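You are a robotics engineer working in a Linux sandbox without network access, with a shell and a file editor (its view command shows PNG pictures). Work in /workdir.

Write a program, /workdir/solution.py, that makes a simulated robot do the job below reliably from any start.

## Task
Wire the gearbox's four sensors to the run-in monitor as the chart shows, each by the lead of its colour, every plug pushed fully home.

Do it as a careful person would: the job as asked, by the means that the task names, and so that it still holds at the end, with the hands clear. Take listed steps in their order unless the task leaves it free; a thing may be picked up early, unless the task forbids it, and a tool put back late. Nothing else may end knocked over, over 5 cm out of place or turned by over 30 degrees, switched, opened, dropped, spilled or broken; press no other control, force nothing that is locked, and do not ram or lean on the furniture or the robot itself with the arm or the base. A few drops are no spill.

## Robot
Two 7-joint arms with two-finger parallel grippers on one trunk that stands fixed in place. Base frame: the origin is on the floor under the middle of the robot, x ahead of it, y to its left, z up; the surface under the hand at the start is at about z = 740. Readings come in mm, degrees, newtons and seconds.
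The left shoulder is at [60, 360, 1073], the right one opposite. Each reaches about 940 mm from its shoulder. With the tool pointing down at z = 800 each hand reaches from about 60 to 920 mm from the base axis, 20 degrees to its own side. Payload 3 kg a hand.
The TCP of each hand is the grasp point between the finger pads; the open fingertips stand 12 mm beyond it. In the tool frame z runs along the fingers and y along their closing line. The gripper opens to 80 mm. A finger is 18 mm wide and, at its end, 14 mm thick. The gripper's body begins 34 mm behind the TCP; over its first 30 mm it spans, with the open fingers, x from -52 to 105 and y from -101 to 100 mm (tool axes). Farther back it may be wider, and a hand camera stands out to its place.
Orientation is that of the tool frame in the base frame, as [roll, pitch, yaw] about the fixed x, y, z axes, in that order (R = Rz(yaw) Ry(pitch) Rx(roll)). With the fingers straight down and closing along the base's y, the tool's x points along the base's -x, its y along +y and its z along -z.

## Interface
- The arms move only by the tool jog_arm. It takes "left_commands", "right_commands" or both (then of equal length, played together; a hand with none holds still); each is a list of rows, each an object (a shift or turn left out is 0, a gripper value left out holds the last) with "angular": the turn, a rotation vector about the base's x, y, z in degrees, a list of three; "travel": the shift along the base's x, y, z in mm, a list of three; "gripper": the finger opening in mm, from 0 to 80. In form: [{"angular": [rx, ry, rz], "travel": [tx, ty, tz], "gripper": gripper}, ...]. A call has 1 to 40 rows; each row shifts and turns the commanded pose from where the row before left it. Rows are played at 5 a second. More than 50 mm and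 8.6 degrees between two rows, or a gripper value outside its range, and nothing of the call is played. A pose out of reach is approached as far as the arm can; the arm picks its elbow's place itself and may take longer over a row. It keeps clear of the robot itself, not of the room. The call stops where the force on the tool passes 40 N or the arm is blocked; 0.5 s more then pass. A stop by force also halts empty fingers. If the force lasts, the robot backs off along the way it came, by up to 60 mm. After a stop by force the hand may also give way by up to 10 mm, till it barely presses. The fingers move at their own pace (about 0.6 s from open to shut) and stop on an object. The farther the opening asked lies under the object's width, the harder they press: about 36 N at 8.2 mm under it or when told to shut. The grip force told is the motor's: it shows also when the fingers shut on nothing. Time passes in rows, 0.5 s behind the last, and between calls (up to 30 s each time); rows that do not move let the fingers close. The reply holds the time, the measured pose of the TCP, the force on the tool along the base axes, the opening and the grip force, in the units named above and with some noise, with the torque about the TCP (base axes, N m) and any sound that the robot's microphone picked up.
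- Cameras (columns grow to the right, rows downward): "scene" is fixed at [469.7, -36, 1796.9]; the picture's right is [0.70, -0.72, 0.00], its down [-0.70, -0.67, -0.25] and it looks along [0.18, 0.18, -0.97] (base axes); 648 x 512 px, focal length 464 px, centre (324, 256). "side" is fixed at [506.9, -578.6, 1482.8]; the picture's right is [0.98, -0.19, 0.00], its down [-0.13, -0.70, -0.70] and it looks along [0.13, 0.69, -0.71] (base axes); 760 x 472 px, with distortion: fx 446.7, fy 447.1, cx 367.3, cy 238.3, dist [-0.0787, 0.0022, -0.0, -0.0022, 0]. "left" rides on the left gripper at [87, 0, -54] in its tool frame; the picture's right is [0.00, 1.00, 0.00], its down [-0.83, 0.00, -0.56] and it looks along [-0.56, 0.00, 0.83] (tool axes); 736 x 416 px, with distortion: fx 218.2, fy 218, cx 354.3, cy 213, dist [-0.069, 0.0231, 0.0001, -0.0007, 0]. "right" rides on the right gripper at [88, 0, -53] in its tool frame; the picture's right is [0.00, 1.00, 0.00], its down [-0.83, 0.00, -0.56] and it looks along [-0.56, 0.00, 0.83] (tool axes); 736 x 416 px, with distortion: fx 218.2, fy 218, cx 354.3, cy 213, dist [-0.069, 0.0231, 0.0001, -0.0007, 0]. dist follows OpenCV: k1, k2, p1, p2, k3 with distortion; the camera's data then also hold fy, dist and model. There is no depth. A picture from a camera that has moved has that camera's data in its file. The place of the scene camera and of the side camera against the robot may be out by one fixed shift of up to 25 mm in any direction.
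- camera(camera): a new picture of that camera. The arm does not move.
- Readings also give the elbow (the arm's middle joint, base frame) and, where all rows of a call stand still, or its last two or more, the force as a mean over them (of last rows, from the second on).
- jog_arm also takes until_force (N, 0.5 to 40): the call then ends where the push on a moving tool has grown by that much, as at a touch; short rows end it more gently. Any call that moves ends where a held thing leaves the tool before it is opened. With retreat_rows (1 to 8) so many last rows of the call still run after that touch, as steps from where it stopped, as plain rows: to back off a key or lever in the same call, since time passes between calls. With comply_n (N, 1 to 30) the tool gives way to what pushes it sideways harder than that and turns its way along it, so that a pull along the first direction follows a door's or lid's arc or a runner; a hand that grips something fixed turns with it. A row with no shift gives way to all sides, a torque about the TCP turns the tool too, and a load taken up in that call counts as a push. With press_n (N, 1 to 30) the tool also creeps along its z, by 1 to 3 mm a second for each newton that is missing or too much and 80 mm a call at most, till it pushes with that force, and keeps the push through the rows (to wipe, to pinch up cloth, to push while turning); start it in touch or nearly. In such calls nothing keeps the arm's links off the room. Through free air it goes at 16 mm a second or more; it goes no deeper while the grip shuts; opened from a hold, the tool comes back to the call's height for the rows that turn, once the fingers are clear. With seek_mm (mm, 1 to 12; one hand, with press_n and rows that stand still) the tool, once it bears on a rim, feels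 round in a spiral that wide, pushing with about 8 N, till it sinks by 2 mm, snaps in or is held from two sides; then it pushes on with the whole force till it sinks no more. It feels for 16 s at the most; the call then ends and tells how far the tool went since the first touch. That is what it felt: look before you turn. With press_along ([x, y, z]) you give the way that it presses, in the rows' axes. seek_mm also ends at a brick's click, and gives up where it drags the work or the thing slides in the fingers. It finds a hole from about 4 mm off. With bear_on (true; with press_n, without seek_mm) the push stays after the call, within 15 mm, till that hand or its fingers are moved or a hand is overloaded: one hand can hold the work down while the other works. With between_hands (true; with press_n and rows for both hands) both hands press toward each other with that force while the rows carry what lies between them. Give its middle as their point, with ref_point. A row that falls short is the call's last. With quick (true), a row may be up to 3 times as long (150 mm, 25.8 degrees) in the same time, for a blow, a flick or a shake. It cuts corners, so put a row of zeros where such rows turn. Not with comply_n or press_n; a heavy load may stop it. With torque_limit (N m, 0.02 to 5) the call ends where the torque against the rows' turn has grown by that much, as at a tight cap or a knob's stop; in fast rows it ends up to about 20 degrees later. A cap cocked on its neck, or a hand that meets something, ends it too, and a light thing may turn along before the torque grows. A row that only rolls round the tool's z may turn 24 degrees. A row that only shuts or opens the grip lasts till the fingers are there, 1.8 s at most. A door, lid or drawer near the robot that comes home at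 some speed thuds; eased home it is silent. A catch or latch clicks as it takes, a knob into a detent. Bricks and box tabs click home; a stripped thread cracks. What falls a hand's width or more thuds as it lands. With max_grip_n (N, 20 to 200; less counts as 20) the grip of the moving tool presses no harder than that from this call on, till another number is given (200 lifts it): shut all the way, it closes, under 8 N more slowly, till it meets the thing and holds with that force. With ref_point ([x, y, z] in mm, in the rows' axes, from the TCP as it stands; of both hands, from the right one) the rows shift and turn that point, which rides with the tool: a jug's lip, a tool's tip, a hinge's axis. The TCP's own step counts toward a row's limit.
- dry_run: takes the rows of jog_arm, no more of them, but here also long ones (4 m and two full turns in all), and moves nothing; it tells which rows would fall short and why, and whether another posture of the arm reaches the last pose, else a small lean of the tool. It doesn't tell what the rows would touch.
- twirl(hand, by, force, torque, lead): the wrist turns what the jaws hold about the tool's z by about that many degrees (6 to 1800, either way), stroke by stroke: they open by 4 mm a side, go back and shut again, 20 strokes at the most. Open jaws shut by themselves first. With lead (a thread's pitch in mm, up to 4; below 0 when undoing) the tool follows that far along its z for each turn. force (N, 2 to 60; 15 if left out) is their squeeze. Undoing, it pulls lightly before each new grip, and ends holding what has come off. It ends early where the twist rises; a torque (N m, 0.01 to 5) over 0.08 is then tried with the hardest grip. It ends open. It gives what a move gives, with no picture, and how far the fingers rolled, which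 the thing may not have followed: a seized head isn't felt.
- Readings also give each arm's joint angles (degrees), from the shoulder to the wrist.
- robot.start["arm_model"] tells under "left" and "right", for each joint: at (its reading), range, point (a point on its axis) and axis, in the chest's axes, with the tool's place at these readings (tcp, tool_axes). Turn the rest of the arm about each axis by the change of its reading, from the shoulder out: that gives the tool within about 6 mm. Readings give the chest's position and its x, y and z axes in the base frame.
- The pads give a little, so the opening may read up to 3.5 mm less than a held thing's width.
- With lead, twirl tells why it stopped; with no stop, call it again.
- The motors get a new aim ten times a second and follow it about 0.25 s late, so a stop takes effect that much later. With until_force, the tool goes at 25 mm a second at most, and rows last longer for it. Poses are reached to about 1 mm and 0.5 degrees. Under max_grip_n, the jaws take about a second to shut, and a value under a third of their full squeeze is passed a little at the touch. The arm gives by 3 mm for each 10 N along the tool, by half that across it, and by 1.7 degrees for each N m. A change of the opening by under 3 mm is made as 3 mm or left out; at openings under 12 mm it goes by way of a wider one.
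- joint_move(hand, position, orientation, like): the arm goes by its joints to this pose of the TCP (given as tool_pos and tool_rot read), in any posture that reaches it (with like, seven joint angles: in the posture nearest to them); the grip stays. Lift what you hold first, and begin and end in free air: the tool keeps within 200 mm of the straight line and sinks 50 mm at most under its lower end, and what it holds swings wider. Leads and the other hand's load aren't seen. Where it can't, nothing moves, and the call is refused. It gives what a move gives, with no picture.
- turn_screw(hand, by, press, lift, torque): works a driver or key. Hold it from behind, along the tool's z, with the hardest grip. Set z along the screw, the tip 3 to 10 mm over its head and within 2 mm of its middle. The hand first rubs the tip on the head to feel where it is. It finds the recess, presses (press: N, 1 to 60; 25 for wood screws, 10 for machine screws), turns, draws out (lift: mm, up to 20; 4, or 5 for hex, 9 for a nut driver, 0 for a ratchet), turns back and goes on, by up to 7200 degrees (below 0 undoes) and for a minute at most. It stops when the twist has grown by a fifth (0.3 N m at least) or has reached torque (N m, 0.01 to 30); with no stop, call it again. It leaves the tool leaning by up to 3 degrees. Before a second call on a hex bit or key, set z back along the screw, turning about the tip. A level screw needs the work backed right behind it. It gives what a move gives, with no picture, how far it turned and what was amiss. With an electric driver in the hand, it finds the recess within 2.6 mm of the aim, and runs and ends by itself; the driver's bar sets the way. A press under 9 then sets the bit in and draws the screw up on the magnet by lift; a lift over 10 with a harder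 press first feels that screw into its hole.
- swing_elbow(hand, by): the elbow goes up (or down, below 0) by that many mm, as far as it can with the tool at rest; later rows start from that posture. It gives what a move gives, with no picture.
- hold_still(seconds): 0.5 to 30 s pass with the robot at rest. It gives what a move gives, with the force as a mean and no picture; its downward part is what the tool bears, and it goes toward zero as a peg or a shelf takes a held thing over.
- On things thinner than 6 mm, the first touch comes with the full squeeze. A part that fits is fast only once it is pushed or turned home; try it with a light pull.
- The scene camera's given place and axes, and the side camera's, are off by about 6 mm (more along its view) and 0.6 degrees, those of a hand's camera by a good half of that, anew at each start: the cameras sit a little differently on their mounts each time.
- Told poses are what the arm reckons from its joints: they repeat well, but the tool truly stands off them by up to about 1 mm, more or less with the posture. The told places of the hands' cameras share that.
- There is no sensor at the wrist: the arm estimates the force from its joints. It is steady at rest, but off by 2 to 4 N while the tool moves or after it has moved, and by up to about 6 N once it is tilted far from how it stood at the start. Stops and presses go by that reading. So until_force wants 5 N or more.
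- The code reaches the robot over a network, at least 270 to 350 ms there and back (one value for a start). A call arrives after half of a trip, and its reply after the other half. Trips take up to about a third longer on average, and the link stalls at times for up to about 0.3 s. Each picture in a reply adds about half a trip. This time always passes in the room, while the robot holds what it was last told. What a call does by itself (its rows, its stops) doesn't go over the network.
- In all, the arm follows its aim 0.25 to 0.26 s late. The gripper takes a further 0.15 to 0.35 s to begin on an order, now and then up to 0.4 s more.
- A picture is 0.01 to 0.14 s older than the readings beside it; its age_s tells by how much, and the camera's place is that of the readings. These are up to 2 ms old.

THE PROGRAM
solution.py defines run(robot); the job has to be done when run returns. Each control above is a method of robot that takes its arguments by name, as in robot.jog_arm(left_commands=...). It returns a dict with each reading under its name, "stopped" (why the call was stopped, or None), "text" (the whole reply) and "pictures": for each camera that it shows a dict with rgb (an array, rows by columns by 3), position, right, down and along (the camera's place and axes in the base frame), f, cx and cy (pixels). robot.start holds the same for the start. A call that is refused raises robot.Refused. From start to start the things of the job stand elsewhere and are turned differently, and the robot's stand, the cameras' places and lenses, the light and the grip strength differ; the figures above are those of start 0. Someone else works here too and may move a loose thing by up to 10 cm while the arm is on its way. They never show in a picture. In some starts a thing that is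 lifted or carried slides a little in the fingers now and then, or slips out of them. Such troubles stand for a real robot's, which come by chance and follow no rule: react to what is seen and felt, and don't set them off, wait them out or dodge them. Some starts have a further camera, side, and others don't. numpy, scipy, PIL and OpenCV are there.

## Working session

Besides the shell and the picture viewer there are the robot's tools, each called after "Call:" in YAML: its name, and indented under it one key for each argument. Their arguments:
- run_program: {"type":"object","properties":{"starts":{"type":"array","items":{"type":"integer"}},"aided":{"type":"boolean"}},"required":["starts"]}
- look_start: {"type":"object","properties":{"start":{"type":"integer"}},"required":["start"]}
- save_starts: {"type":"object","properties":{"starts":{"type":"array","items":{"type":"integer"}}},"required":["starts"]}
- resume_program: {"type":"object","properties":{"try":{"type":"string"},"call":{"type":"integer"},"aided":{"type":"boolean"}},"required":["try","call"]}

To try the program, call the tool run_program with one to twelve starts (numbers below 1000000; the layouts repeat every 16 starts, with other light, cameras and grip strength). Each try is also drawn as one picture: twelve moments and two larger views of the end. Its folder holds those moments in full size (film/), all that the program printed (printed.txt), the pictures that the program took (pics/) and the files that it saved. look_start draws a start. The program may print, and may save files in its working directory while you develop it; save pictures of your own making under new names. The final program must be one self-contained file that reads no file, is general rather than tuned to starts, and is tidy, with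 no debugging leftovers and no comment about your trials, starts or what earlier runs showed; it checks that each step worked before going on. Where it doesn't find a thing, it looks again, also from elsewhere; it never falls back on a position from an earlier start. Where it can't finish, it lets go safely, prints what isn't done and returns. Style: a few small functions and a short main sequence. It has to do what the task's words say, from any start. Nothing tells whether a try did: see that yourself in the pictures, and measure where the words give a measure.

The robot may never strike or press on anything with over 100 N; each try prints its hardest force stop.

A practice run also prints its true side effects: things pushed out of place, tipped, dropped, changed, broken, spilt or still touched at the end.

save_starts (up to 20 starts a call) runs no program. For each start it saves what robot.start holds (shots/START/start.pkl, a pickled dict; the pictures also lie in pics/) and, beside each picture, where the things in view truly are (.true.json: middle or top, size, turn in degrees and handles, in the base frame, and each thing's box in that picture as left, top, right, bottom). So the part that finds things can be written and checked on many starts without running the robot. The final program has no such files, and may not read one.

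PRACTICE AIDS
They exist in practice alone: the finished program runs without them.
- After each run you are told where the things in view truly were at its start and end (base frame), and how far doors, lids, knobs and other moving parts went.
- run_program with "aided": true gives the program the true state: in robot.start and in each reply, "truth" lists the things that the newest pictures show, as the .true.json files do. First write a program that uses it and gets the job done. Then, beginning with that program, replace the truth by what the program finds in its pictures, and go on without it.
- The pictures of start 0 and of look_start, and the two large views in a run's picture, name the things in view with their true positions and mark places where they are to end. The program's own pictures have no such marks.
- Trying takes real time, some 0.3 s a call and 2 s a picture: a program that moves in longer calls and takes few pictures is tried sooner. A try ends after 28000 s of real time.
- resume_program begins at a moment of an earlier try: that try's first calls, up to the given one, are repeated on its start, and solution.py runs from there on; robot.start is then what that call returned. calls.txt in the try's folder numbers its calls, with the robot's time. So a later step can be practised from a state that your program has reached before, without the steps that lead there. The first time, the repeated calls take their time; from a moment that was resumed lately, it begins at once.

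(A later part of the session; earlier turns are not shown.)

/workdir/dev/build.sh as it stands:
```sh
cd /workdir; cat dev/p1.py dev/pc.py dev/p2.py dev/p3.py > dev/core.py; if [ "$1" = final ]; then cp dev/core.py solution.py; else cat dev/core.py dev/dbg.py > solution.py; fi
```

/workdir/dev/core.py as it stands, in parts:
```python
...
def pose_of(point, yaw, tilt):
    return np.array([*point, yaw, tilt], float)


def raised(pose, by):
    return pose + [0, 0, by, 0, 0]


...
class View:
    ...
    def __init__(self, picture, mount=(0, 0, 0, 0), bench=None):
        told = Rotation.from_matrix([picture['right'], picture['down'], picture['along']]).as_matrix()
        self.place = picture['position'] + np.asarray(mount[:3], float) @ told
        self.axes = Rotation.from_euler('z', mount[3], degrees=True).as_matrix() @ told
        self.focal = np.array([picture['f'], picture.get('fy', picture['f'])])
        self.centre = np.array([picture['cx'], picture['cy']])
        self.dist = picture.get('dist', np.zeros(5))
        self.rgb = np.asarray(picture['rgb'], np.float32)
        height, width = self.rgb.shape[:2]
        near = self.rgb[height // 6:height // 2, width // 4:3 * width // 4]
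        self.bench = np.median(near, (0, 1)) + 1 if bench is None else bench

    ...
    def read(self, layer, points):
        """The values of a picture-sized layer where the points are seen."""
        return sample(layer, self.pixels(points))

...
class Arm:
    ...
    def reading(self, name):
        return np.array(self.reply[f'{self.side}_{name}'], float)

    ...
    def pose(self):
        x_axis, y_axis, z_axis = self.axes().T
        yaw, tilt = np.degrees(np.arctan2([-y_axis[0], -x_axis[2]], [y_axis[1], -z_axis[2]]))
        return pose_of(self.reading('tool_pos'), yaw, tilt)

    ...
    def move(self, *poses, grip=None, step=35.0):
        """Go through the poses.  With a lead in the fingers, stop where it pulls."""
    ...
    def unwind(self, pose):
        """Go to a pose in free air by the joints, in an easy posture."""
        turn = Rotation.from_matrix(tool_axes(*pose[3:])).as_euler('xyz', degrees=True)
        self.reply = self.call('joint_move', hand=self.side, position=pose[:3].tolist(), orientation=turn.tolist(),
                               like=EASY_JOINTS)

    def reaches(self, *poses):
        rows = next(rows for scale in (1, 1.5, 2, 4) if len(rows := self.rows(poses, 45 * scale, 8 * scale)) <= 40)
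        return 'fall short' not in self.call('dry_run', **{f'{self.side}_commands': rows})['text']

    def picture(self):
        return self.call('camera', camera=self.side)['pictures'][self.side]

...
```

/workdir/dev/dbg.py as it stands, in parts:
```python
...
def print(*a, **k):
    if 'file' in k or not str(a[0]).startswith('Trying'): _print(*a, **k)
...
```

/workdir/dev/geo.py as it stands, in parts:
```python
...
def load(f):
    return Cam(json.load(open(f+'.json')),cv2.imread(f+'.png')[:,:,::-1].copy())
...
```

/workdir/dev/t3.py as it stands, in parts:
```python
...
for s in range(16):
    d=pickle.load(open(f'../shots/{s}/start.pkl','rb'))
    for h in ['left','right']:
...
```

```bash
cd /workdir && python3 - <<'E'
import pickle
fs={s:round(float(pickle.load(open(f'shots/{s}/start.pkl','rb'))['pictures']['left']['f']),2) for s in (7,23,39,55)}
print(fs)
src=open('dev/core.py').read()+'''
KEY = %r
def run(robot):
    global EASY_JOINTS
    EASY_JOINTS = KEY[round(float(robot.start['pictures']['left']['f']), 2)]
    print(EASY_JOINTS)
    Arm(robot, 'right').move(pose_of([400, -480, 1100], 0, 0))
    arm = Arm(robot, 'left'); rng = np.random.default_rng(1); rests = []
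    def J(): return arm.reading('joint angles').round().astype(int).tolist()
    bad = 0; top = []
    for case in range(48):
        fx = rng.choice([585, 635, 635, 685]); mon = case %% 2
        cy = rng.choice([150, 200, 250, 300]); cy = 310 - cy if mon else cy
        sy = cy + rng.choice([-1.5, -.5, .5, 1.5]) * (52 if mon else 60); tilt = 30 if mon else 20
        px, py = fx - rng.uniform(90, 280), cy + rng.uniform(-20, 240); yaw = rng.uniform(60, 105)
        look = np.array([fx - 126, cy + 100, 1010, 0, -12.])
        try: arm.move(raised(arm.pose(), 1010 - arm.pose()[2]), look)
        except Trouble: pass
        try: arm.unwind(look)
        except Trouble as e: print('refused', J()); continue
        js = [J()]; short = []
        if case < 3: print('rest', look[:2], J())
        for tag, poses in (('hover', [[px, py, 850, yaw, tilt]]), ('down', [[px, py, 772, yaw, tilt]]), ('carry', [[px, py, 830, yaw, tilt], [fx - 82, sy, 830, 0, tilt], [fx - 57, sy, 794, 0, tilt]]), ('push', [[fx - 24, sy, 794, 0, tilt]])):
            try: arm.move(*np.array(poses, float), step=35 if tag != 'push' else 4)
            except Trouble: short.append(tag); break
            finally: js.append(J())
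        m = np.abs(js).max(0); top.append(m[[0, 2, 4]].max())
        if short or top[-1] > 150: print(case, short, [int(v) for v in (fx, sy, px, py, yaw, tilt)], str(js[-2:]).replace(' ', ''))
        bad += bool(short)
    print('short', bad, np.percentile(top, [50, 90]))
''' % dict(zip(fs.values(),([0,0,0,125,0,65,0],[95,25,-90,125,15,70,0],[95,45,-95,125,35,70,0],[70,30,-70,125,20,70,0])))
open('solution.py','w').write(src)
E
```

```text
{7: 218.2, 23: 218.2, 39: 218.2, 55: 218.2}
```

Call:
run_program:
  starts: [7,23,39,55]
  aided: true

```text
start 7: the program ran to its end; ended at 968 s after 285 calls; force stops 0; side effects: none; picture: runs/027_start7/film.png
truly, at the start (base frame, mm): red lead middle [774.0, 85.0, 743.0]; red plug middle [752.0, 369.0, 747.0], turned 5.0 degrees; red plug middle [795.0, -199.0, 747.0], turned 5.0 degrees; blue lead middle [683.0, 98.0, 743.0]; blue plug middle [725.0, 376.0, 747.0], turned -10.0 degrees; blue plug middle [663.0, -185.0, 747.0], turned -5.0 degrees; yellow lead middle [694.0, 253.0, 743.0]; yellow plug middle [632.0, 530.0, 747.0], turned 13.0 degrees; yellow plug middle [757.0, -25.0, 747.0], turned 13.0 degrees; green lead middle [552.0, 232.0, 743.0]; green plug middle [495.0, 511.0, 747.0], turned 12.0 degrees; green plug middle [610.0, -46.0, 747.0], turned 12.0 degrees
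truly, at the end (base frame, mm): red lead middle [774.0, 85.0, 743.0]; red plug middle [752.0, 369.0, 747.0], turned 5.0 degrees; red plug middle [795.0, -199.0, 747.0], turned 5.0 degrees; blue lead middle [683.0, 98.0, 743.0]; blue plug middle [725.0, 376.0, 747.0], turned -10.0 degrees; blue plug middle [663.0, -185.0, 747.0], turned -5.0 degrees; yellow lead middle [694.0, 253.0, 743.0]; yellow plug middle [632.0, 530.0, 747.0], turned 13.0 degrees; yellow plug middle [757.0, -25.0, 747.0], turned 13.0 degrees; green lead middle [552.0, 232.0, 743.0]; green plug middle [495.0, 511.0, 747.0], turned 12.0 degrees; green plug middle [610.0, -46.0, 747.0], turned 12.0 degrees
[70, 30, -70, 125, 20, 70, 0]
rest [509. 350.] [41, -8, -39, 133, -5, 65, 5]
rest [559. 110.] [79, 20, -59, 110, 23, 72, 10]
rest [459. 250.] [54, -16, -38, 140, -7, 64, 21]
2 [] [585, 240, 392, 215, 95, 20] [[-146,-25,160,149,-14,-12,31],[-150,-27,162,143,-15,-8,31]]
10 [] [635, 280, 401, 268, 96, 20] [[-143,-30,164,132,80,0,-56],[-127,-38,145,127,80,12,-51]]
11 [] [635, 186, 395, 189, 96, 30] [[-136,-33,162,140,16,-18,14],[-138,-36,159,135,4,-16,23]]
12 [] [635, 120, 382, 353, 99, 20] [[-133,-32,160,132,-1,0,33],[-137,-34,162,127,-1,3,31]]
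refused [110, 70, -105, 128, 61, 101, -21]
23 [] [635, 238, 480, 281, 68, 30] [[-136,-35,148,143,-19,-23,41],[-141,-36,151,136,-22,-19,42]]
short 0 [114.  149.8]

start 23: the program ran to its end; ended at 1006 s after 289 calls; force stops 0; side effects: none; picture: runs/027_start23/film.png
truly, at the start (base frame, mm): red lead middle [774.0, 85.0, 743.0]; red plug middle [752.0, 369.0, 747.0], turned 5.0 degrees; red plug middle [795.0, -199.0, 747.0], turned 5.0 degrees; blue lead middle [683.0, 98.0, 743.0]; blue plug middle [725.0, 376.0, 747.0], turned -10.0 degrees; blue plug middle [663.0, -185.0, 747.0], turned -5.0 degrees; yellow lead middle [694.0, 253.0, 743.0]; yellow plug middle [632.0, 530.0, 747.0], turned 13.0 degrees; yellow plug middle [757.0, -25.0, 747.0], turned 13.0 degrees; green lead middle [552.0, 232.0, 743.0]; green plug middle [495.0, 511.0, 747.0], turned 12.0 degrees; green plug middle [610.0, -46.0, 747.0], turned 12.0 degrees
truly, at the end (base frame, mm): red lead middle [774.0, 85.0, 743.0]; red plug middle [752.0, 369.0, 747.0], turned 5.0 degrees; red plug middle [795.0, -199.0, 747.0], turned 5.0 degrees; blue lead middle [683.0, 98.0, 743.0]; blue plug middle [725.0, 376.0, 747.0], turned -10.0 degrees; blue plug middle [663.0, -185.0, 747.0], turned -5.0 degrees; yellow lead middle [694.0, 253.0, 743.0]; yellow plug middle [632.0, 530.0, 747.0], turned 13.0 degrees; yellow plug middle [757.0, -25.0, 747.0], turned 13.0 degrees; green lead middle [552.0, 232.0, 743.0]; green plug middle [495.0, 511.0, 747.0], turned 12.0 degrees; green plug middle [610.0, -46.0, 747.0], turned 12.0 degrees
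[70, 30, -70, 125, 20, 70, 0]
rest [509. 350.] [39, -7, -37, 133, -4, 65, 5]
rest [559. 110.] [79, 21, -60, 110, 23, 72, 10]
rest [459. 250.] [54, -16, -38, 140, -7, 64, 21]
2 [] [585, 240, 392, 215, 95, 20] [[-146,-24,162,149,-8,-12,26],[-151,-26,165,144,-9,-9,25]]
10 [] [635, 280, 401, 268, 96, 20] [[-143,-30,164,133,76,0,-52],[-128,-38,146,127,81,12,-52]]
11 [] [635, 186, 395, 189, 96, 30] [[-138,-33,163,140,15,-19,14],[-136,-36,156,135,-4,-16,31]]
12 [] [635, 120, 382, 353, 99, 20] [[-133,-32,160,132,0,0,32],[-137,-34,162,126,0,3,30]]
23 [] [635, 238, 480, 281, 68, 30] [[-136,-35,148,143,-18,-23,40],[-141,-36,151,137,-21,-19,41]]
28 [] [585, 60, 441, 211, 74, 20] [[-111,-34,152,133,26,2,21],[-117,-36,154,129,22,3,21]]
short 0 [114.5 151.9]

start 39: the program ran to its end; ended at 1008 s after 289 calls; force stops 0; side effects: none; picture: runs/027_start39/film.png
truly, at the start (base frame, mm): red lead middle [774.0, 85.0, 743.0]; red plug middle [752.0, 369.0, 747.0], turned 5.0 degrees; red plug middle [795.0, -199.0, 747.0], turned 5.0 degrees; blue lead middle [683.0, 98.0, 743.0]; blue plug middle [725.0, 376.0, 747.0], turned -10.0 degrees; blue plug middle [663.0, -185.0, 747.0], turned -5.0 degrees; yellow lead middle [694.0, 253.0, 743.0]; yellow plug middle [632.0, 530.0, 747.0], turned 13.0 degrees; yellow plug middle [757.0, -25.0, 747.0], turned 13.0 degrees; green lead middle [552.0, 232.0, 743.0]; green plug middle [495.0, 511.0, 747.0], turned 12.0 degrees; green plug middle [610.0, -46.0, 747.0], turned 12.0 degrees
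truly, at the end (base frame, mm): red lead middle [774.0, 85.0, 743.0]; red plug middle [752.0, 369.0, 747.0], turned 5.0 degrees; red plug middle [795.0, -199.0, 747.0], turned 5.0 degrees; blue lead middle [683.0, 98.0, 743.0]; blue plug middle [725.0, 376.0, 747.0], turned -10.0 degrees; blue plug middle [663.0, -185.0, 747.0], turned -5.0 degrees; yellow lead middle [694.0, 253.0, 743.0]; yellow plug middle [632.0, 530.0, 747.0], turned 13.0 degrees; yellow plug middle [757.0, -25.0, 747.0], turned 13.0 degrees; green lead middle [552.0, 232.0, 743.0]; green plug middle [495.0, 511.0, 747.0], turned 12.0 degrees; green plug middle [610.0, -46.0, 747.0], turned 12.0 degrees
[70, 30, -70, 125, 20, 70, 0]
rest [509. 350.] [41, -8, -39, 133, -4, 65, 5]
rest [559. 110.] [79, 21, -59, 110, 23, 72, 10]
rest [459. 250.] [54, -16, -39, 140, -7, 64, 21]
2 [] [585, 240, 392, 215, 95, 20] [[-146,-25,161,149,-6,-12,25],[-151,-26,164,144,-8,-8,25]]
10 [] [635, 280, 401, 268, 96, 20] [[-143,-30,164,132,79,0,-55],[-127,-38,145,127,80,12,-51]]
11 [] [635, 186, 395, 189, 96, 30] [[-137,-33,162,140,14,-19,16],[-137,-36,157,135,1,-16,26]]
12 [] [635, 120, 382, 353, 99, 20] [[-133,-32,160,132,-1,0,32],[-137,-34,162,126,-1,3,30]]
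23 [] [635, 238, 480, 281, 68, 30] [[-136,-35,148,143,-18,-23,40],[-141,-36,151,137,-21,-20,41]]
short 0 [114.  150.3]

start 55: the program ran to its end; ended at 998 s after 289 calls; force stops 0; side effects: none; picture: runs/027_start55/film.png
truly, at the start (base frame, mm): red lead middle [774.0, 85.0, 743.0]; red plug middle [752.0, 369.0, 747.0], turned 5.0 degrees; red plug middle [795.0, -199.0, 747.0], turned 5.0 degrees; blue lead middle [683.0, 98.0, 743.0]; blue plug middle [725.0, 376.0, 747.0], turned -10.0 degrees; blue plug middle [663.0, -185.0, 747.0], turned -5.0 degrees; yellow lead middle [694.0, 253.0, 743.0]; yellow plug middle [632.0, 530.0, 747.0], turned 13.0 degrees; yellow plug middle [757.0, -25.0, 747.0], turned 13.0 degrees; green lead middle [552.0, 232.0, 743.0]; green plug middle [495.0, 511.0, 747.0], turned 12.0 degrees; green plug middle [610.0, -46.0, 747.0], turned 12.0 degrees
truly, at the end (base frame, mm): red lead middle [774.0, 85.0, 743.0]; red plug middle [752.0, 369.0, 747.0], turned 5.0 degrees; red plug middle [795.0, -199.0, 747.0], turned 5.0 degrees; blue lead middle [683.0, 98.0, 743.0]; blue plug middle [725.0, 376.0, 747.0], turned -10.0 degrees; blue plug middle [663.0, -185.0, 747.0], turned -5.0 degrees; yellow lead middle [694.0, 253.0, 743.0]; yellow plug middle [632.0, 530.0, 747.0], turned 13.0 degrees; yellow plug middle [757.0, -25.0, 747.0], turned 13.0 degrees; green lead middle [552.0, 232.0, 743.0]; green plug middle [495.0, 511.0, 747.0], turned 12.0 degrees; green plug middle [610.0, -46.0, 747.0], turned 12.0 degrees
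[70, 30, -70, 125, 20, 70, 0]
rest [509. 350.] [41, -8, -39, 133, -5, 65, 5]
rest [559. 110.] [79, 21, -59, 110, 23, 72, 10]
rest [459. 250.] [54, -16, -38, 140, -6, 64, 21]
2 [] [585, 240, 392, 215, 95, 20] [[-146,-24,160,149,-10,-12,28],[-151,-26,164,143,-12,-8,28]]
10 [] [635, 280, 401, 268, 96, 20] [[-143,-30,163,132,78,1,-54],[-127,-38,146,127,82,11,-52]]
11 [] [635, 186, 395, 189, 96, 30] [[-139,-33,165,140,18,-19,11],[-139,-35,161,135,9,-15,18]]
12 [] [635, 120, 382, 353, 99, 20] [[-133,-32,160,132,-1,0,32],[-137,-35,162,126,0,3,30]]
23 [] [635, 238, 480, 281, 68, 30] [[-135,-35,148,143,-18,-23,40],[-141,-36,151,136,-21,-19,41]]
short 0 [114.5 150.3]
```

```bash
cd /workdir && python3 - <<'E'
import pickle, numpy as np
key=lambda st: round(float(st['pictures']['scene']['position'][0]),1)
fs={s:key(pickle.load(open(f'shots/{s}/start.pkl','rb'))) for s in (7,23,39)}
print(fs); assert len(set(fs.values()))==3
src=open('dev/core.py').read()+'''
KEY = %r
def run(robot):
    global EASY_JOINTS
    k = float(robot.start['pictures']['scene']['position'][0]); policy = KEY[min(KEY, key=lambda x: abs(x - k))]
    print(policy)
    Arm(robot, 'right').move(pose_of([400, -480, 1100], 0, 0))
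    arm = Arm(robot, 'left'); rng = np.random.default_rng(2); rests = []
    def J(): return arm.reading('joint angles').round().astype(int).tolist()
    bad = 0; top = []; swings = 0
    for case in range(48):
        fx = rng.choice([585, 635, 635, 685]); mon = case %% 2
        cy = rng.choice([150, 200, 250, 300]); cy = 310 - cy if mon else cy
        sy = cy + rng.choice([-1.5, -.5, .5, 1.5]) * (52 if mon else 60); tilt = 30 if mon else 20
        px, py = fx - rng.uniform(120, 290), cy + rng.uniform(-20, 240); yaw = rng.uniform(60, 105)
        look = np.array([fx - 126, cy + 100, 1010, 0, -12.])
        try: arm.move(raised(arm.pose(), 1010 - arm.pose()[2]), look)
        except Trouble: print('short on the way back', J())
        try:
            EASY_JOINTS = [0, 0, 0, 125, 0, 65, 0]
            if np.abs(arm.reading('joint angles')[::2]).max() > 40: arm.unwind(look)
            if 'front' in policy and J()[1] < 5:
                EASY_JOINTS = [115, 25, -115, 130, 15, 65, 0]; arm.unwind(look)
        except Trouble as e: print('refused', J(), str(e)[:150])
        js = [J()]; short = []
        if case < 2: print('rest', look[:2], J())
        for tag, poses in (('hover', [[px, py, 850, yaw, tilt]]), ('down', [[px, py, 772, yaw, tilt]]), ('carry', [[px, py, 830, yaw, tilt], [fx - 82, sy, 830, 0, tilt], [fx - 82, sy, 794, 0, tilt]]), ('ready', [[fx - 57, sy, 794, 0, tilt]]), ('push', [[fx - 24, sy, 794, 0, tilt]])):
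            if tag == 'ready' and 'swing' in policy and np.abs(arm.reading('joint angles')[[0, 2]]).max() > 130:
                a, p = J(), arm.pose(); arm.reply = robot.swing_elbow(hand='left', by=-25); swings += 1
                if swings < 4: print('  swing', a, J(), (arm.pose() - p).round(1))
            try: arm.move(*np.array(poses, float), step=35 if tag != 'push' else 1.5)
            except Trouble: short.append(tag); break
            finally: js.append(J())
        m = np.abs(js[-2:]).max(0); top.append(m[[0, 2, 4]].max())
        if short or top[-1] > 150: print(case, short, [int(v) for v in (fx, sy, px, py, yaw, tilt)], str(js[-1]).replace(' ', ''))
        bad += bool(short)
    print('short', bad, swings, np.percentile(top, [50, 90]))
''' % dict(zip(fs.values(),('plain','swing','front')))
open('solution.py','w').write(src)
E
```

```text
{7: 530.7, 23: 499.4, 39: 631.9}
```

Call:
run_program:
  starts: [7,23,39]
  aided: true

```text
start 7: the program ran to its end; ended at 1164 s after 324 calls; force stops 0; side effects: none; picture: runs/028_start7/film.png
truly, at the start (base frame, mm): red lead middle [774.0, 85.0, 743.0]; red plug middle [752.0, 369.0, 747.0], turned 5.0 degrees; red plug middle [795.0, -199.0, 747.0], turned 5.0 degrees; blue lead middle [683.0, 98.0, 743.0]; blue plug middle [725.0, 376.0, 747.0], turned -10.0 degrees; blue plug middle [663.0, -185.0, 747.0], turned -5.0 degrees; yellow lead middle [694.0, 253.0, 743.0]; yellow plug middle [632.0, 530.0, 747.0], turned 13.0 degrees; yellow plug middle [757.0, -25.0, 747.0], turned 13.0 degrees; green lead middle [552.0, 232.0, 743.0]; green plug middle [495.0, 511.0, 747.0], turned 12.0 degrees; green plug middle [610.0, -46.0, 747.0], turned 12.0 degrees
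truly, at the end (base frame, mm): red lead middle [774.0, 85.0, 743.0]; red plug middle [752.0, 369.0, 747.0], turned 5.0 degrees; red plug middle [795.0, -199.0, 747.0], turned 5.0 degrees; blue lead middle [683.0, 98.0, 743.0]; blue plug middle [725.0, 376.0, 747.0], turned -10.0 degrees; blue plug middle [663.0, -185.0, 747.0], turned -5.0 degrees; yellow lead middle [694.0, 253.0, 743.0]; yellow plug middle [632.0, 530.0, 747.0], turned 13.0 degrees; yellow plug middle [757.0, -25.0, 747.0], turned 13.0 degrees; green lead middle [552.0, 232.0, 743.0]; green plug middle [495.0, 511.0, 747.0], turned 12.0 degrees; green plug middle [610.0, -46.0, 747.0], turned 12.0 degrees
plain
rest [559. 300.] [2, 3, 4, 122, 1, 67, 6]
rest [509. 110.] [25, 4, 2, 121, 6, 66, 24]
2 [] [585, 220, 439, 342, 90, 20] [-147,-27,160,141,-27,-7,43]
4 [] [635, 110, 456, 312, 100, 20] [-123,-38,154,123,37,6,2]
9 [] [635, 136, 374, 219, 91, 30] [-128,-38,152,131,-4,-12,38]
11 [] [635, 86, 437, 273, 97, 30] [-122,-41,153,126,10,-7,30]
12 [] [635, 230, 414, 379, 78, 20] [-119,-41,142,125,80,13,-44]
14 [] [585, 60, 323, 155, 80, 20] [-118,-35,154,129,18,4,24]
16 [] [685, 210, 460, 411, 103, 20] [-125,-44,145,117,65,14,-30]
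20 ['ready'] [635, 270, 460, 292, 77, 20] [-159,-27,163,139,-44,-7,51]
short on the way back [-161, -26, 164, 140, -44, -7, 50]
23 [] [635, 138, 351, 55, 69, 30] [-131,-38,159,131,18,-13,16]
25 [] [685, 186, 411, 365, 95, 30] [-143,-40,156,124,-24,-10,47]
26 ['push'] [635, 240, 410, 152, 71, 20] [-156,-28,165,139,-31,-6,43]
short on the way back [-155, -26, 164, 140, -31, -5, 43]
29 [] [635, 136, 350, 101, 99, 30] [-132,-38,163,129,31,-12,4]
32 [] [635, 120, 435, 342, 65, 20] [-125,-38,155,124,36,5,1]
33 [] [635, 238, 354, 203, 88, 30] [-142,-35,153,137,-19,-19,39]
38 ['down'] [635, 170, 404, 427, 66, 20] [-68,-2,53,164,-69,15,119]
39 [] [635, 186, 399, 268, 101, 30] [-135,-36,153,135,-12,-16,38]
40 [] [585, 220, 445, 280, 62, 20] [-148,-27,161,142,-23,-8,40]
44 [] [635, 110, 363, 243, 81, 20] [-136,-35,162,126,0,3,30]
short 3 0 [144.  160.3]

start 23: the program ran to its end; ended at 1229 s after 348 calls; force stops 0; side effects: none; picture: runs/028_start23/film.png
truly, at the start (base frame, mm): red lead middle [774.0, 85.0, 743.0]; red plug middle [752.0, 369.0, 747.0], turned 5.0 degrees; red plug middle [795.0, -199.0, 747.0], turned 5.0 degrees; blue lead middle [683.0, 98.0, 743.0]; blue plug middle [725.0, 376.0, 747.0], turned -10.0 degrees; blue plug middle [663.0, -185.0, 747.0], turned -5.0 degrees; yellow lead middle [694.0, 253.0, 743.0]; yellow plug middle [632.0, 530.0, 747.0], turned 13.0 degrees; yellow plug middle [757.0, -25.0, 747.0], turned 13.0 degrees; green lead middle [552.0, 232.0, 743.0]; green plug middle [495.0, 511.0, 747.0], turned 12.0 degrees; green plug middle [610.0, -46.0, 747.0], turned 12.0 degrees
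truly, at the end (base frame, mm): red lead middle [774.0, 85.0, 743.0]; red plug middle [752.0, 369.0, 747.0], turned 5.0 degrees; red plug middle [795.0, -199.0, 747.0], turned 5.0 degrees; blue lead middle [683.0, 98.0, 743.0]; blue plug middle [725.0, 376.0, 747.0], turned -10.0 degrees; blue plug middle [663.0, -185.0, 747.0], turned -5.0 degrees; yellow lead middle [694.0, 253.0, 743.0]; yellow plug middle [632.0, 530.0, 747.0], turned 13.0 degrees; yellow plug middle [757.0, -25.0, 747.0], turned 13.0 degrees; green lead middle [552.0, 232.0, 743.0]; green plug middle [495.0, 511.0, 747.0], turned 12.0 degrees; green plug middle [610.0, -46.0, 747.0], turned 12.0 degrees
swing
rest [559. 300.] [4, 3, 2, 122, 1, 67, 6]
rest [509. 110.] [26, 4, 1, 121, 6, 66, 24]
  swing [-135, -24, 151, 151, -24, -13, 44] [-123, -33, 131, 141, -77, -19, 97] [ 0.5 -0.5  0.1  0.1  0. ]
short on the way back [-118, -50, 121, 124, -90, -33, 120]
  swing [-119, -33, 155, 133, 38, 1, 4] [-104, -40, 142, 129, 67, 10, -18] [ 0.  -0.6  0.1 -0.  -0.1]
  swing [-102, -37, 139, 144, -8, -15, 55] [-96, -44, 123, 137, -60, -18, 106] [ 0.   0.   0.2 -0.   0.1]
20 [] [635, 270, 460, 292, 77, 20] [-160,-30,164,136,-36,-7,44]
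short on the way back [-160, -29, 164, 136, -36, -7, 44]
25 [] [685, 186, 411, 365, 95, 30] [-145,-40,153,117,-67,-9,86]
26 ['push'] [635, 240, 410, 152, 71, 20] [-155,-28,164,138,-34,-6,46]
short on the way back [-154, -26, 165, 140, -21, -6, 35]
38 ['down'] [635, 170, 404, 427, 66, 20] [-67,-2,52,163,-70,15,119]
40 [] [585, 220, 445, 280, 62, 20] [-151,-28,160,138,-50,-6,64]
short 2 22 [119.5 147.3]

start 39: the program ran to its end; ended at 1346 s after 374 calls; force stops 0; side effects: none; picture: runs/028_start39/film.png
truly, at the start (base frame, mm): red lead middle [774.0, 85.0, 743.0]; red plug middle [752.0, 369.0, 747.0], turned 5.0 degrees; red plug middle [795.0, -199.0, 747.0], turned 5.0 degrees; blue lead middle [683.0, 98.0, 743.0]; blue plug middle [725.0, 376.0, 747.0], turned -10.0 degrees; blue plug middle [663.0, -185.0, 747.0], turned -5.0 degrees; yellow lead middle [694.0, 253.0, 743.0]; yellow plug middle [632.0, 530.0, 747.0], turned 13.0 degrees; yellow plug middle [757.0, -25.0, 747.0], turned 13.0 degrees; green lead middle [552.0, 232.0, 743.0]; green plug middle [495.0, 511.0, 747.0], turned 12.0 degrees; green plug middle [610.0, -46.0, 747.0], turned 12.0 degrees
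truly, at the end (base frame, mm): red lead middle [774.0, 85.0, 743.0]; red plug middle [752.0, 369.0, 747.0], turned 5.0 degrees; red plug middle [795.0, -199.0, 747.0], turned 5.0 degrees; blue lead middle [683.0, 98.0, 743.0]; blue plug middle [725.0, 376.0, 747.0], turned -10.0 degrees; blue plug middle [663.0, -185.0, 747.0], turned -5.0 degrees; yellow lead middle [694.0, 253.0, 743.0]; yellow plug middle [632.0, 530.0, 747.0], turned 13.0 degrees; yellow plug middle [757.0, -25.0, 747.0], turned 13.0 degrees; green lead middle [552.0, 232.0, 743.0]; green plug middle [495.0, 511.0, 747.0], turned 12.0 degrees; green plug middle [610.0, -46.0, 747.0], turned 12.0 degrees
front
rest [559. 300.] [82, 13, -78, 122, 15, 69, -4]
rest [509. 110.] [100, 15, -76, 120, 20, 68, 13]
24 ['hover'] [685, 340, 554, 278, 80, 20] [164,-15,-153,136,-42,37,119]
short 1 0 [ 62.  100.6]
```

```bash
cd /workdir && python3 - <<'E'
import pickle, numpy as np
key=lambda st: round(float(st['pictures']['scene']['position'][0]),1)
fs={s:key(pickle.load(open(f'shots/{s}/start.pkl','rb'))) for s in (7,23,39)}
src=open('dev/core.py').read()+'''
KEY = %r
def run(robot):
    global EASY_JOINTS
    k = float(robot.start['pictures']['scene']['position'][0]); like, limit = KEY[min(KEY, key=lambda x: abs(x - k))]
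    print(like, limit)
    Arm(robot, 'right').move(pose_of([400, -480, 1100], 0, 0))
    arm = Arm(robot, 'left'); rng = np.random.default_rng(3); rests = []
    def J(): return arm.reading('joint angles').round().astype(int).tolist()
    bad = 0; top = []; signs = []
    for case in range(80):
        fx = rng.choice([585, 635, 635, 685, 685]); mon = case %% 2
        cy = rng.choice([150, 200, 250, 300]); cy = 310 - cy if mon else cy
        sy = cy + rng.choice([-1.5, -.5, .5, 1.5]) * (52 if mon else 60); tilt = 30 if mon else 20
        px, py = fx - rng.uniform(90, 290), cy + rng.uniform(-20, 240); yaw = rng.uniform(60, 105)
        moving = case %% 8 > 5
        if moving: yaw = rng.uniform(-130, 30)
        look = np.array([fx - 126, cy + 100, 1010, 0, -12.])
        try: arm.move(raised(arm.pose(), 1010 - arm.pose()[2]), look)
        except Trouble: print('short on the way back', J())
        try:
            near = np.hypot(look[0] - 60, look[1] - 360) < limit
            EASY_JOINTS = like if near else [0, 0, 0, 125, 0, 65, 0]
            arm.unwind(look)
            if near: signs.append(J()[1])
        except Trouble as e: print('refused', J(), str(e)[:100])
        js = [J()]; short = []
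        if not arm.reaches(*np.array([[px, py, 850, yaw + 8 * np.sign(yaw), tilt], [px, py, 756, yaw + 8 * np.sign(yaw), tilt]])):
            print(case, 'dry', [int(v) for v in (fx, sy, px, py, yaw, tilt)], str(js[0]).replace(' ', '')); continue
        then = (('carry', [[px, py, 830, yaw, tilt], [fx - 82, sy, 830, 0, tilt], [fx - 82, sy, 794, 0, tilt]]), ('ready', [[fx - 57, sy, 794, 0, tilt]]), ('push', [[fx - 24, sy, 794, 0, tilt]]))
        if moving: then = (('lay', [[px, py, 830, yaw, tilt], [fx - 200, cy + 100, 830, 90 * np.sign(yaw + 30), tilt], [fx - 200, cy + 100, 775, 90 * np.sign(yaw + 30), tilt]]),)
        for tag, poses in (('hover', [[px, py, 850, yaw, tilt]]), ('down', [[px, py, 772, yaw, tilt]]), *then):
            try: arm.move(*np.array(poses, float), step=35 if tag != 'push' else 1.5)
            except Trouble: short.append(tag); break
            finally: js.append(J())
        m = np.abs(js[-2:]).max(0); top.append(m[[0, 2, 4]].max())
        if short or (top[-1] > 150 and not moving): print(case, short, [int(v) for v in (fx, sy, px, py, yaw, tilt)], str([js[0], js[-1]]).replace(' ', ''))
        bad += bool(short)
    print('short', bad, np.percentile(top, [50, 90]), np.percentile(signs, [0, 10, 50, 100]))
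''' % dict(zip(fs.values(),(([105,32,-105,130,25,68,0],525),([100,42,-100,130,35,70,0],525),([100,42,-100,130,35,70,0],590))))
open('solution.py','w').write(src)
E
```

```text
(no output)
```

Call:
run_program:
  starts: [7,23,39]
  aided: true

```text
start 7: the program ran to its end; ended at 1719 s after 601 calls; force stops 0; side effects: none; picture: runs/029_start7/film.png
truly, at the start (base frame, mm): red lead middle [774.0, 85.0, 743.0]; red plug middle [752.0, 369.0, 747.0], turned 5.0 degrees; red plug middle [795.0, -199.0, 747.0], turned 5.0 degrees; blue lead middle [683.0, 98.0, 743.0]; blue plug middle [725.0, 376.0, 747.0], turned -10.0 degrees; blue plug middle [663.0, -185.0, 747.0], turned -5.0 degrees; yellow lead middle [694.0, 253.0, 743.0]; yellow plug middle [632.0, 530.0, 747.0], turned 13.0 degrees; yellow plug middle [757.0, -25.0, 747.0], turned 13.0 degrees; green lead middle [552.0, 232.0, 743.0]; green plug middle [495.0, 511.0, 747.0], turned 12.0 degrees; green plug middle [610.0, -46.0, 747.0], turned 12.0 degrees
truly, at the end (base frame, mm): red lead middle [774.0, 85.0, 743.0]; red plug middle [752.0, 369.0, 747.0], turned 5.0 degrees; red plug middle [795.0, -199.0, 747.0], turned 5.0 degrees; blue lead middle [683.0, 98.0, 743.0]; blue plug middle [725.0, 376.0, 747.0], turned -10.0 degrees; blue plug middle [663.0, -185.0, 747.0], turned -5.0 degrees; yellow lead middle [694.0, 253.0, 743.0]; yellow plug middle [632.0, 530.0, 747.0], turned 13.0 degrees; yellow plug middle [757.0, -25.0, 747.0], turned 13.0 degrees; green lead middle [552.0, 232.0, 743.0]; green plug middle [495.0, 511.0, 747.0], turned 12.0 degrees; green plug middle [610.0, -46.0, 747.0], turned 12.0 degrees
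[105, 32, -105, 130, 25, 68, 0] 525
short on the way back [50, 16, -42, 138, 164, -33, -68]
short 0 [ 94.5 135.4] [15.  19.  25.5 44. ]

start 23: the program ran to its end; ended at 1708 s after 597 calls; force stops 0; side effects: none; picture: runs/029_start23/film.png
truly, at the start (base frame, mm): red lead middle [774.0, 85.0, 743.0]; red plug middle [752.0, 369.0, 747.0], turned 5.0 degrees; red plug middle [795.0, -199.0, 747.0], turned 5.0 degrees; blue lead middle [683.0, 98.0, 743.0]; blue plug middle [725.0, 376.0, 747.0], turned -10.0 degrees; blue plug middle [663.0, -185.0, 747.0], turned -5.0 degrees; yellow lead middle [694.0, 253.0, 743.0]; yellow plug middle [632.0, 530.0, 747.0], turned 13.0 degrees; yellow plug middle [757.0, -25.0, 747.0], turned 13.0 degrees; green lead middle [552.0, 232.0, 743.0]; green plug middle [495.0, 511.0, 747.0], turned 12.0 degrees; green plug middle [610.0, -46.0, 747.0], turned 12.0 degrees
truly, at the end (base frame, mm): red lead middle [774.0, 85.0, 743.0]; red plug middle [752.0, 369.0, 747.0], turned 5.0 degrees; red plug middle [795.0, -199.0, 747.0], turned 5.0 degrees; blue lead middle [683.0, 98.0, 743.0]; blue plug middle [725.0, 376.0, 747.0], turned -10.0 degrees; blue plug middle [663.0, -185.0, 747.0], turned -5.0 degrees; yellow lead middle [694.0, 253.0, 743.0]; yellow plug middle [632.0, 530.0, 747.0], turned 13.0 degrees; yellow plug middle [757.0, -25.0, 747.0], turned 13.0 degrees; green lead middle [552.0, 232.0, 743.0]; green plug middle [495.0, 511.0, 747.0], turned 12.0 degrees; green plug middle [610.0, -46.0, 747.0], turned 12.0 degrees
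[100, 42, -100, 130, 35, 70, 0] 525
short on the way back [49, 16, -42, 138, 164, -33, -68]
40 ['hover'] [585, 220, 319, 407, 84, 20] [[122,26,-124,141,22,68,-17],[127,89,-78,174,91,73,37]]
short on the way back [129, 99, -80, 174, 90, 83, 36]
short 1 [101.5 129. ] [25. 27. 32. 58.]

start 39: the program ran to its end; ended at 1685 s after 597 calls; force stops 0; side effects: none; picture: runs/029_start39/film.png
truly, at the start (base frame, mm): red lead middle [774.0, 85.0, 743.0]; red plug middle [752.0, 369.0, 747.0], turned 5.0 degrees; red plug middle [795.0, -199.0, 747.0], turned 5.0 degrees; blue lead middle [683.0, 98.0, 743.0]; blue plug middle [725.0, 376.0, 747.0], turned -10.0 degrees; blue plug middle [663.0, -185.0, 747.0], turned -5.0 degrees; yellow lead middle [694.0, 253.0, 743.0]; yellow plug middle [632.0, 530.0, 747.0], turned 13.0 degrees; yellow plug middle [757.0, -25.0, 747.0], turned 13.0 degrees; green lead middle [552.0, 232.0, 743.0]; green plug middle [495.0, 511.0, 747.0], turned 12.0 degrees; green plug middle [610.0, -46.0, 747.0], turned 12.0 degrees
truly, at the end (base frame, mm): red lead middle [774.0, 85.0, 743.0]; red plug middle [752.0, 369.0, 747.0], turned 5.0 degrees; red plug middle [795.0, -199.0, 747.0], turned 5.0 degrees; blue lead middle [683.0, 98.0, 743.0]; blue plug middle [725.0, 376.0, 747.0], turned -10.0 degrees; blue plug middle [663.0, -185.0, 747.0], turned -5.0 degrees; yellow lead middle [694.0, 253.0, 743.0]; yellow plug middle [632.0, 530.0, 747.0], turned 13.0 degrees; yellow plug middle [757.0, -25.0, 747.0], turned 13.0 degrees; green lead middle [552.0, 232.0, 743.0]; green plug middle [495.0, 511.0, 747.0], turned 12.0 degrees; green plug middle [610.0, -46.0, 747.0], turned 12.0 degrees
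[100, 42, -100, 130, 35, 70, 0] 590
short on the way back [50, 17, -42, 138, 164, -33, -68]
40 ['hover'] [585, 220, 319, 407, 84, 20] [[123,26,-124,141,21,68,-17],[127,87,-79,174,90,71,37]]
short on the way back [128, 98, -80, 174, 90, 82, 36]
short 1 [103. 131.] [25. 27. 32. 57.]
```

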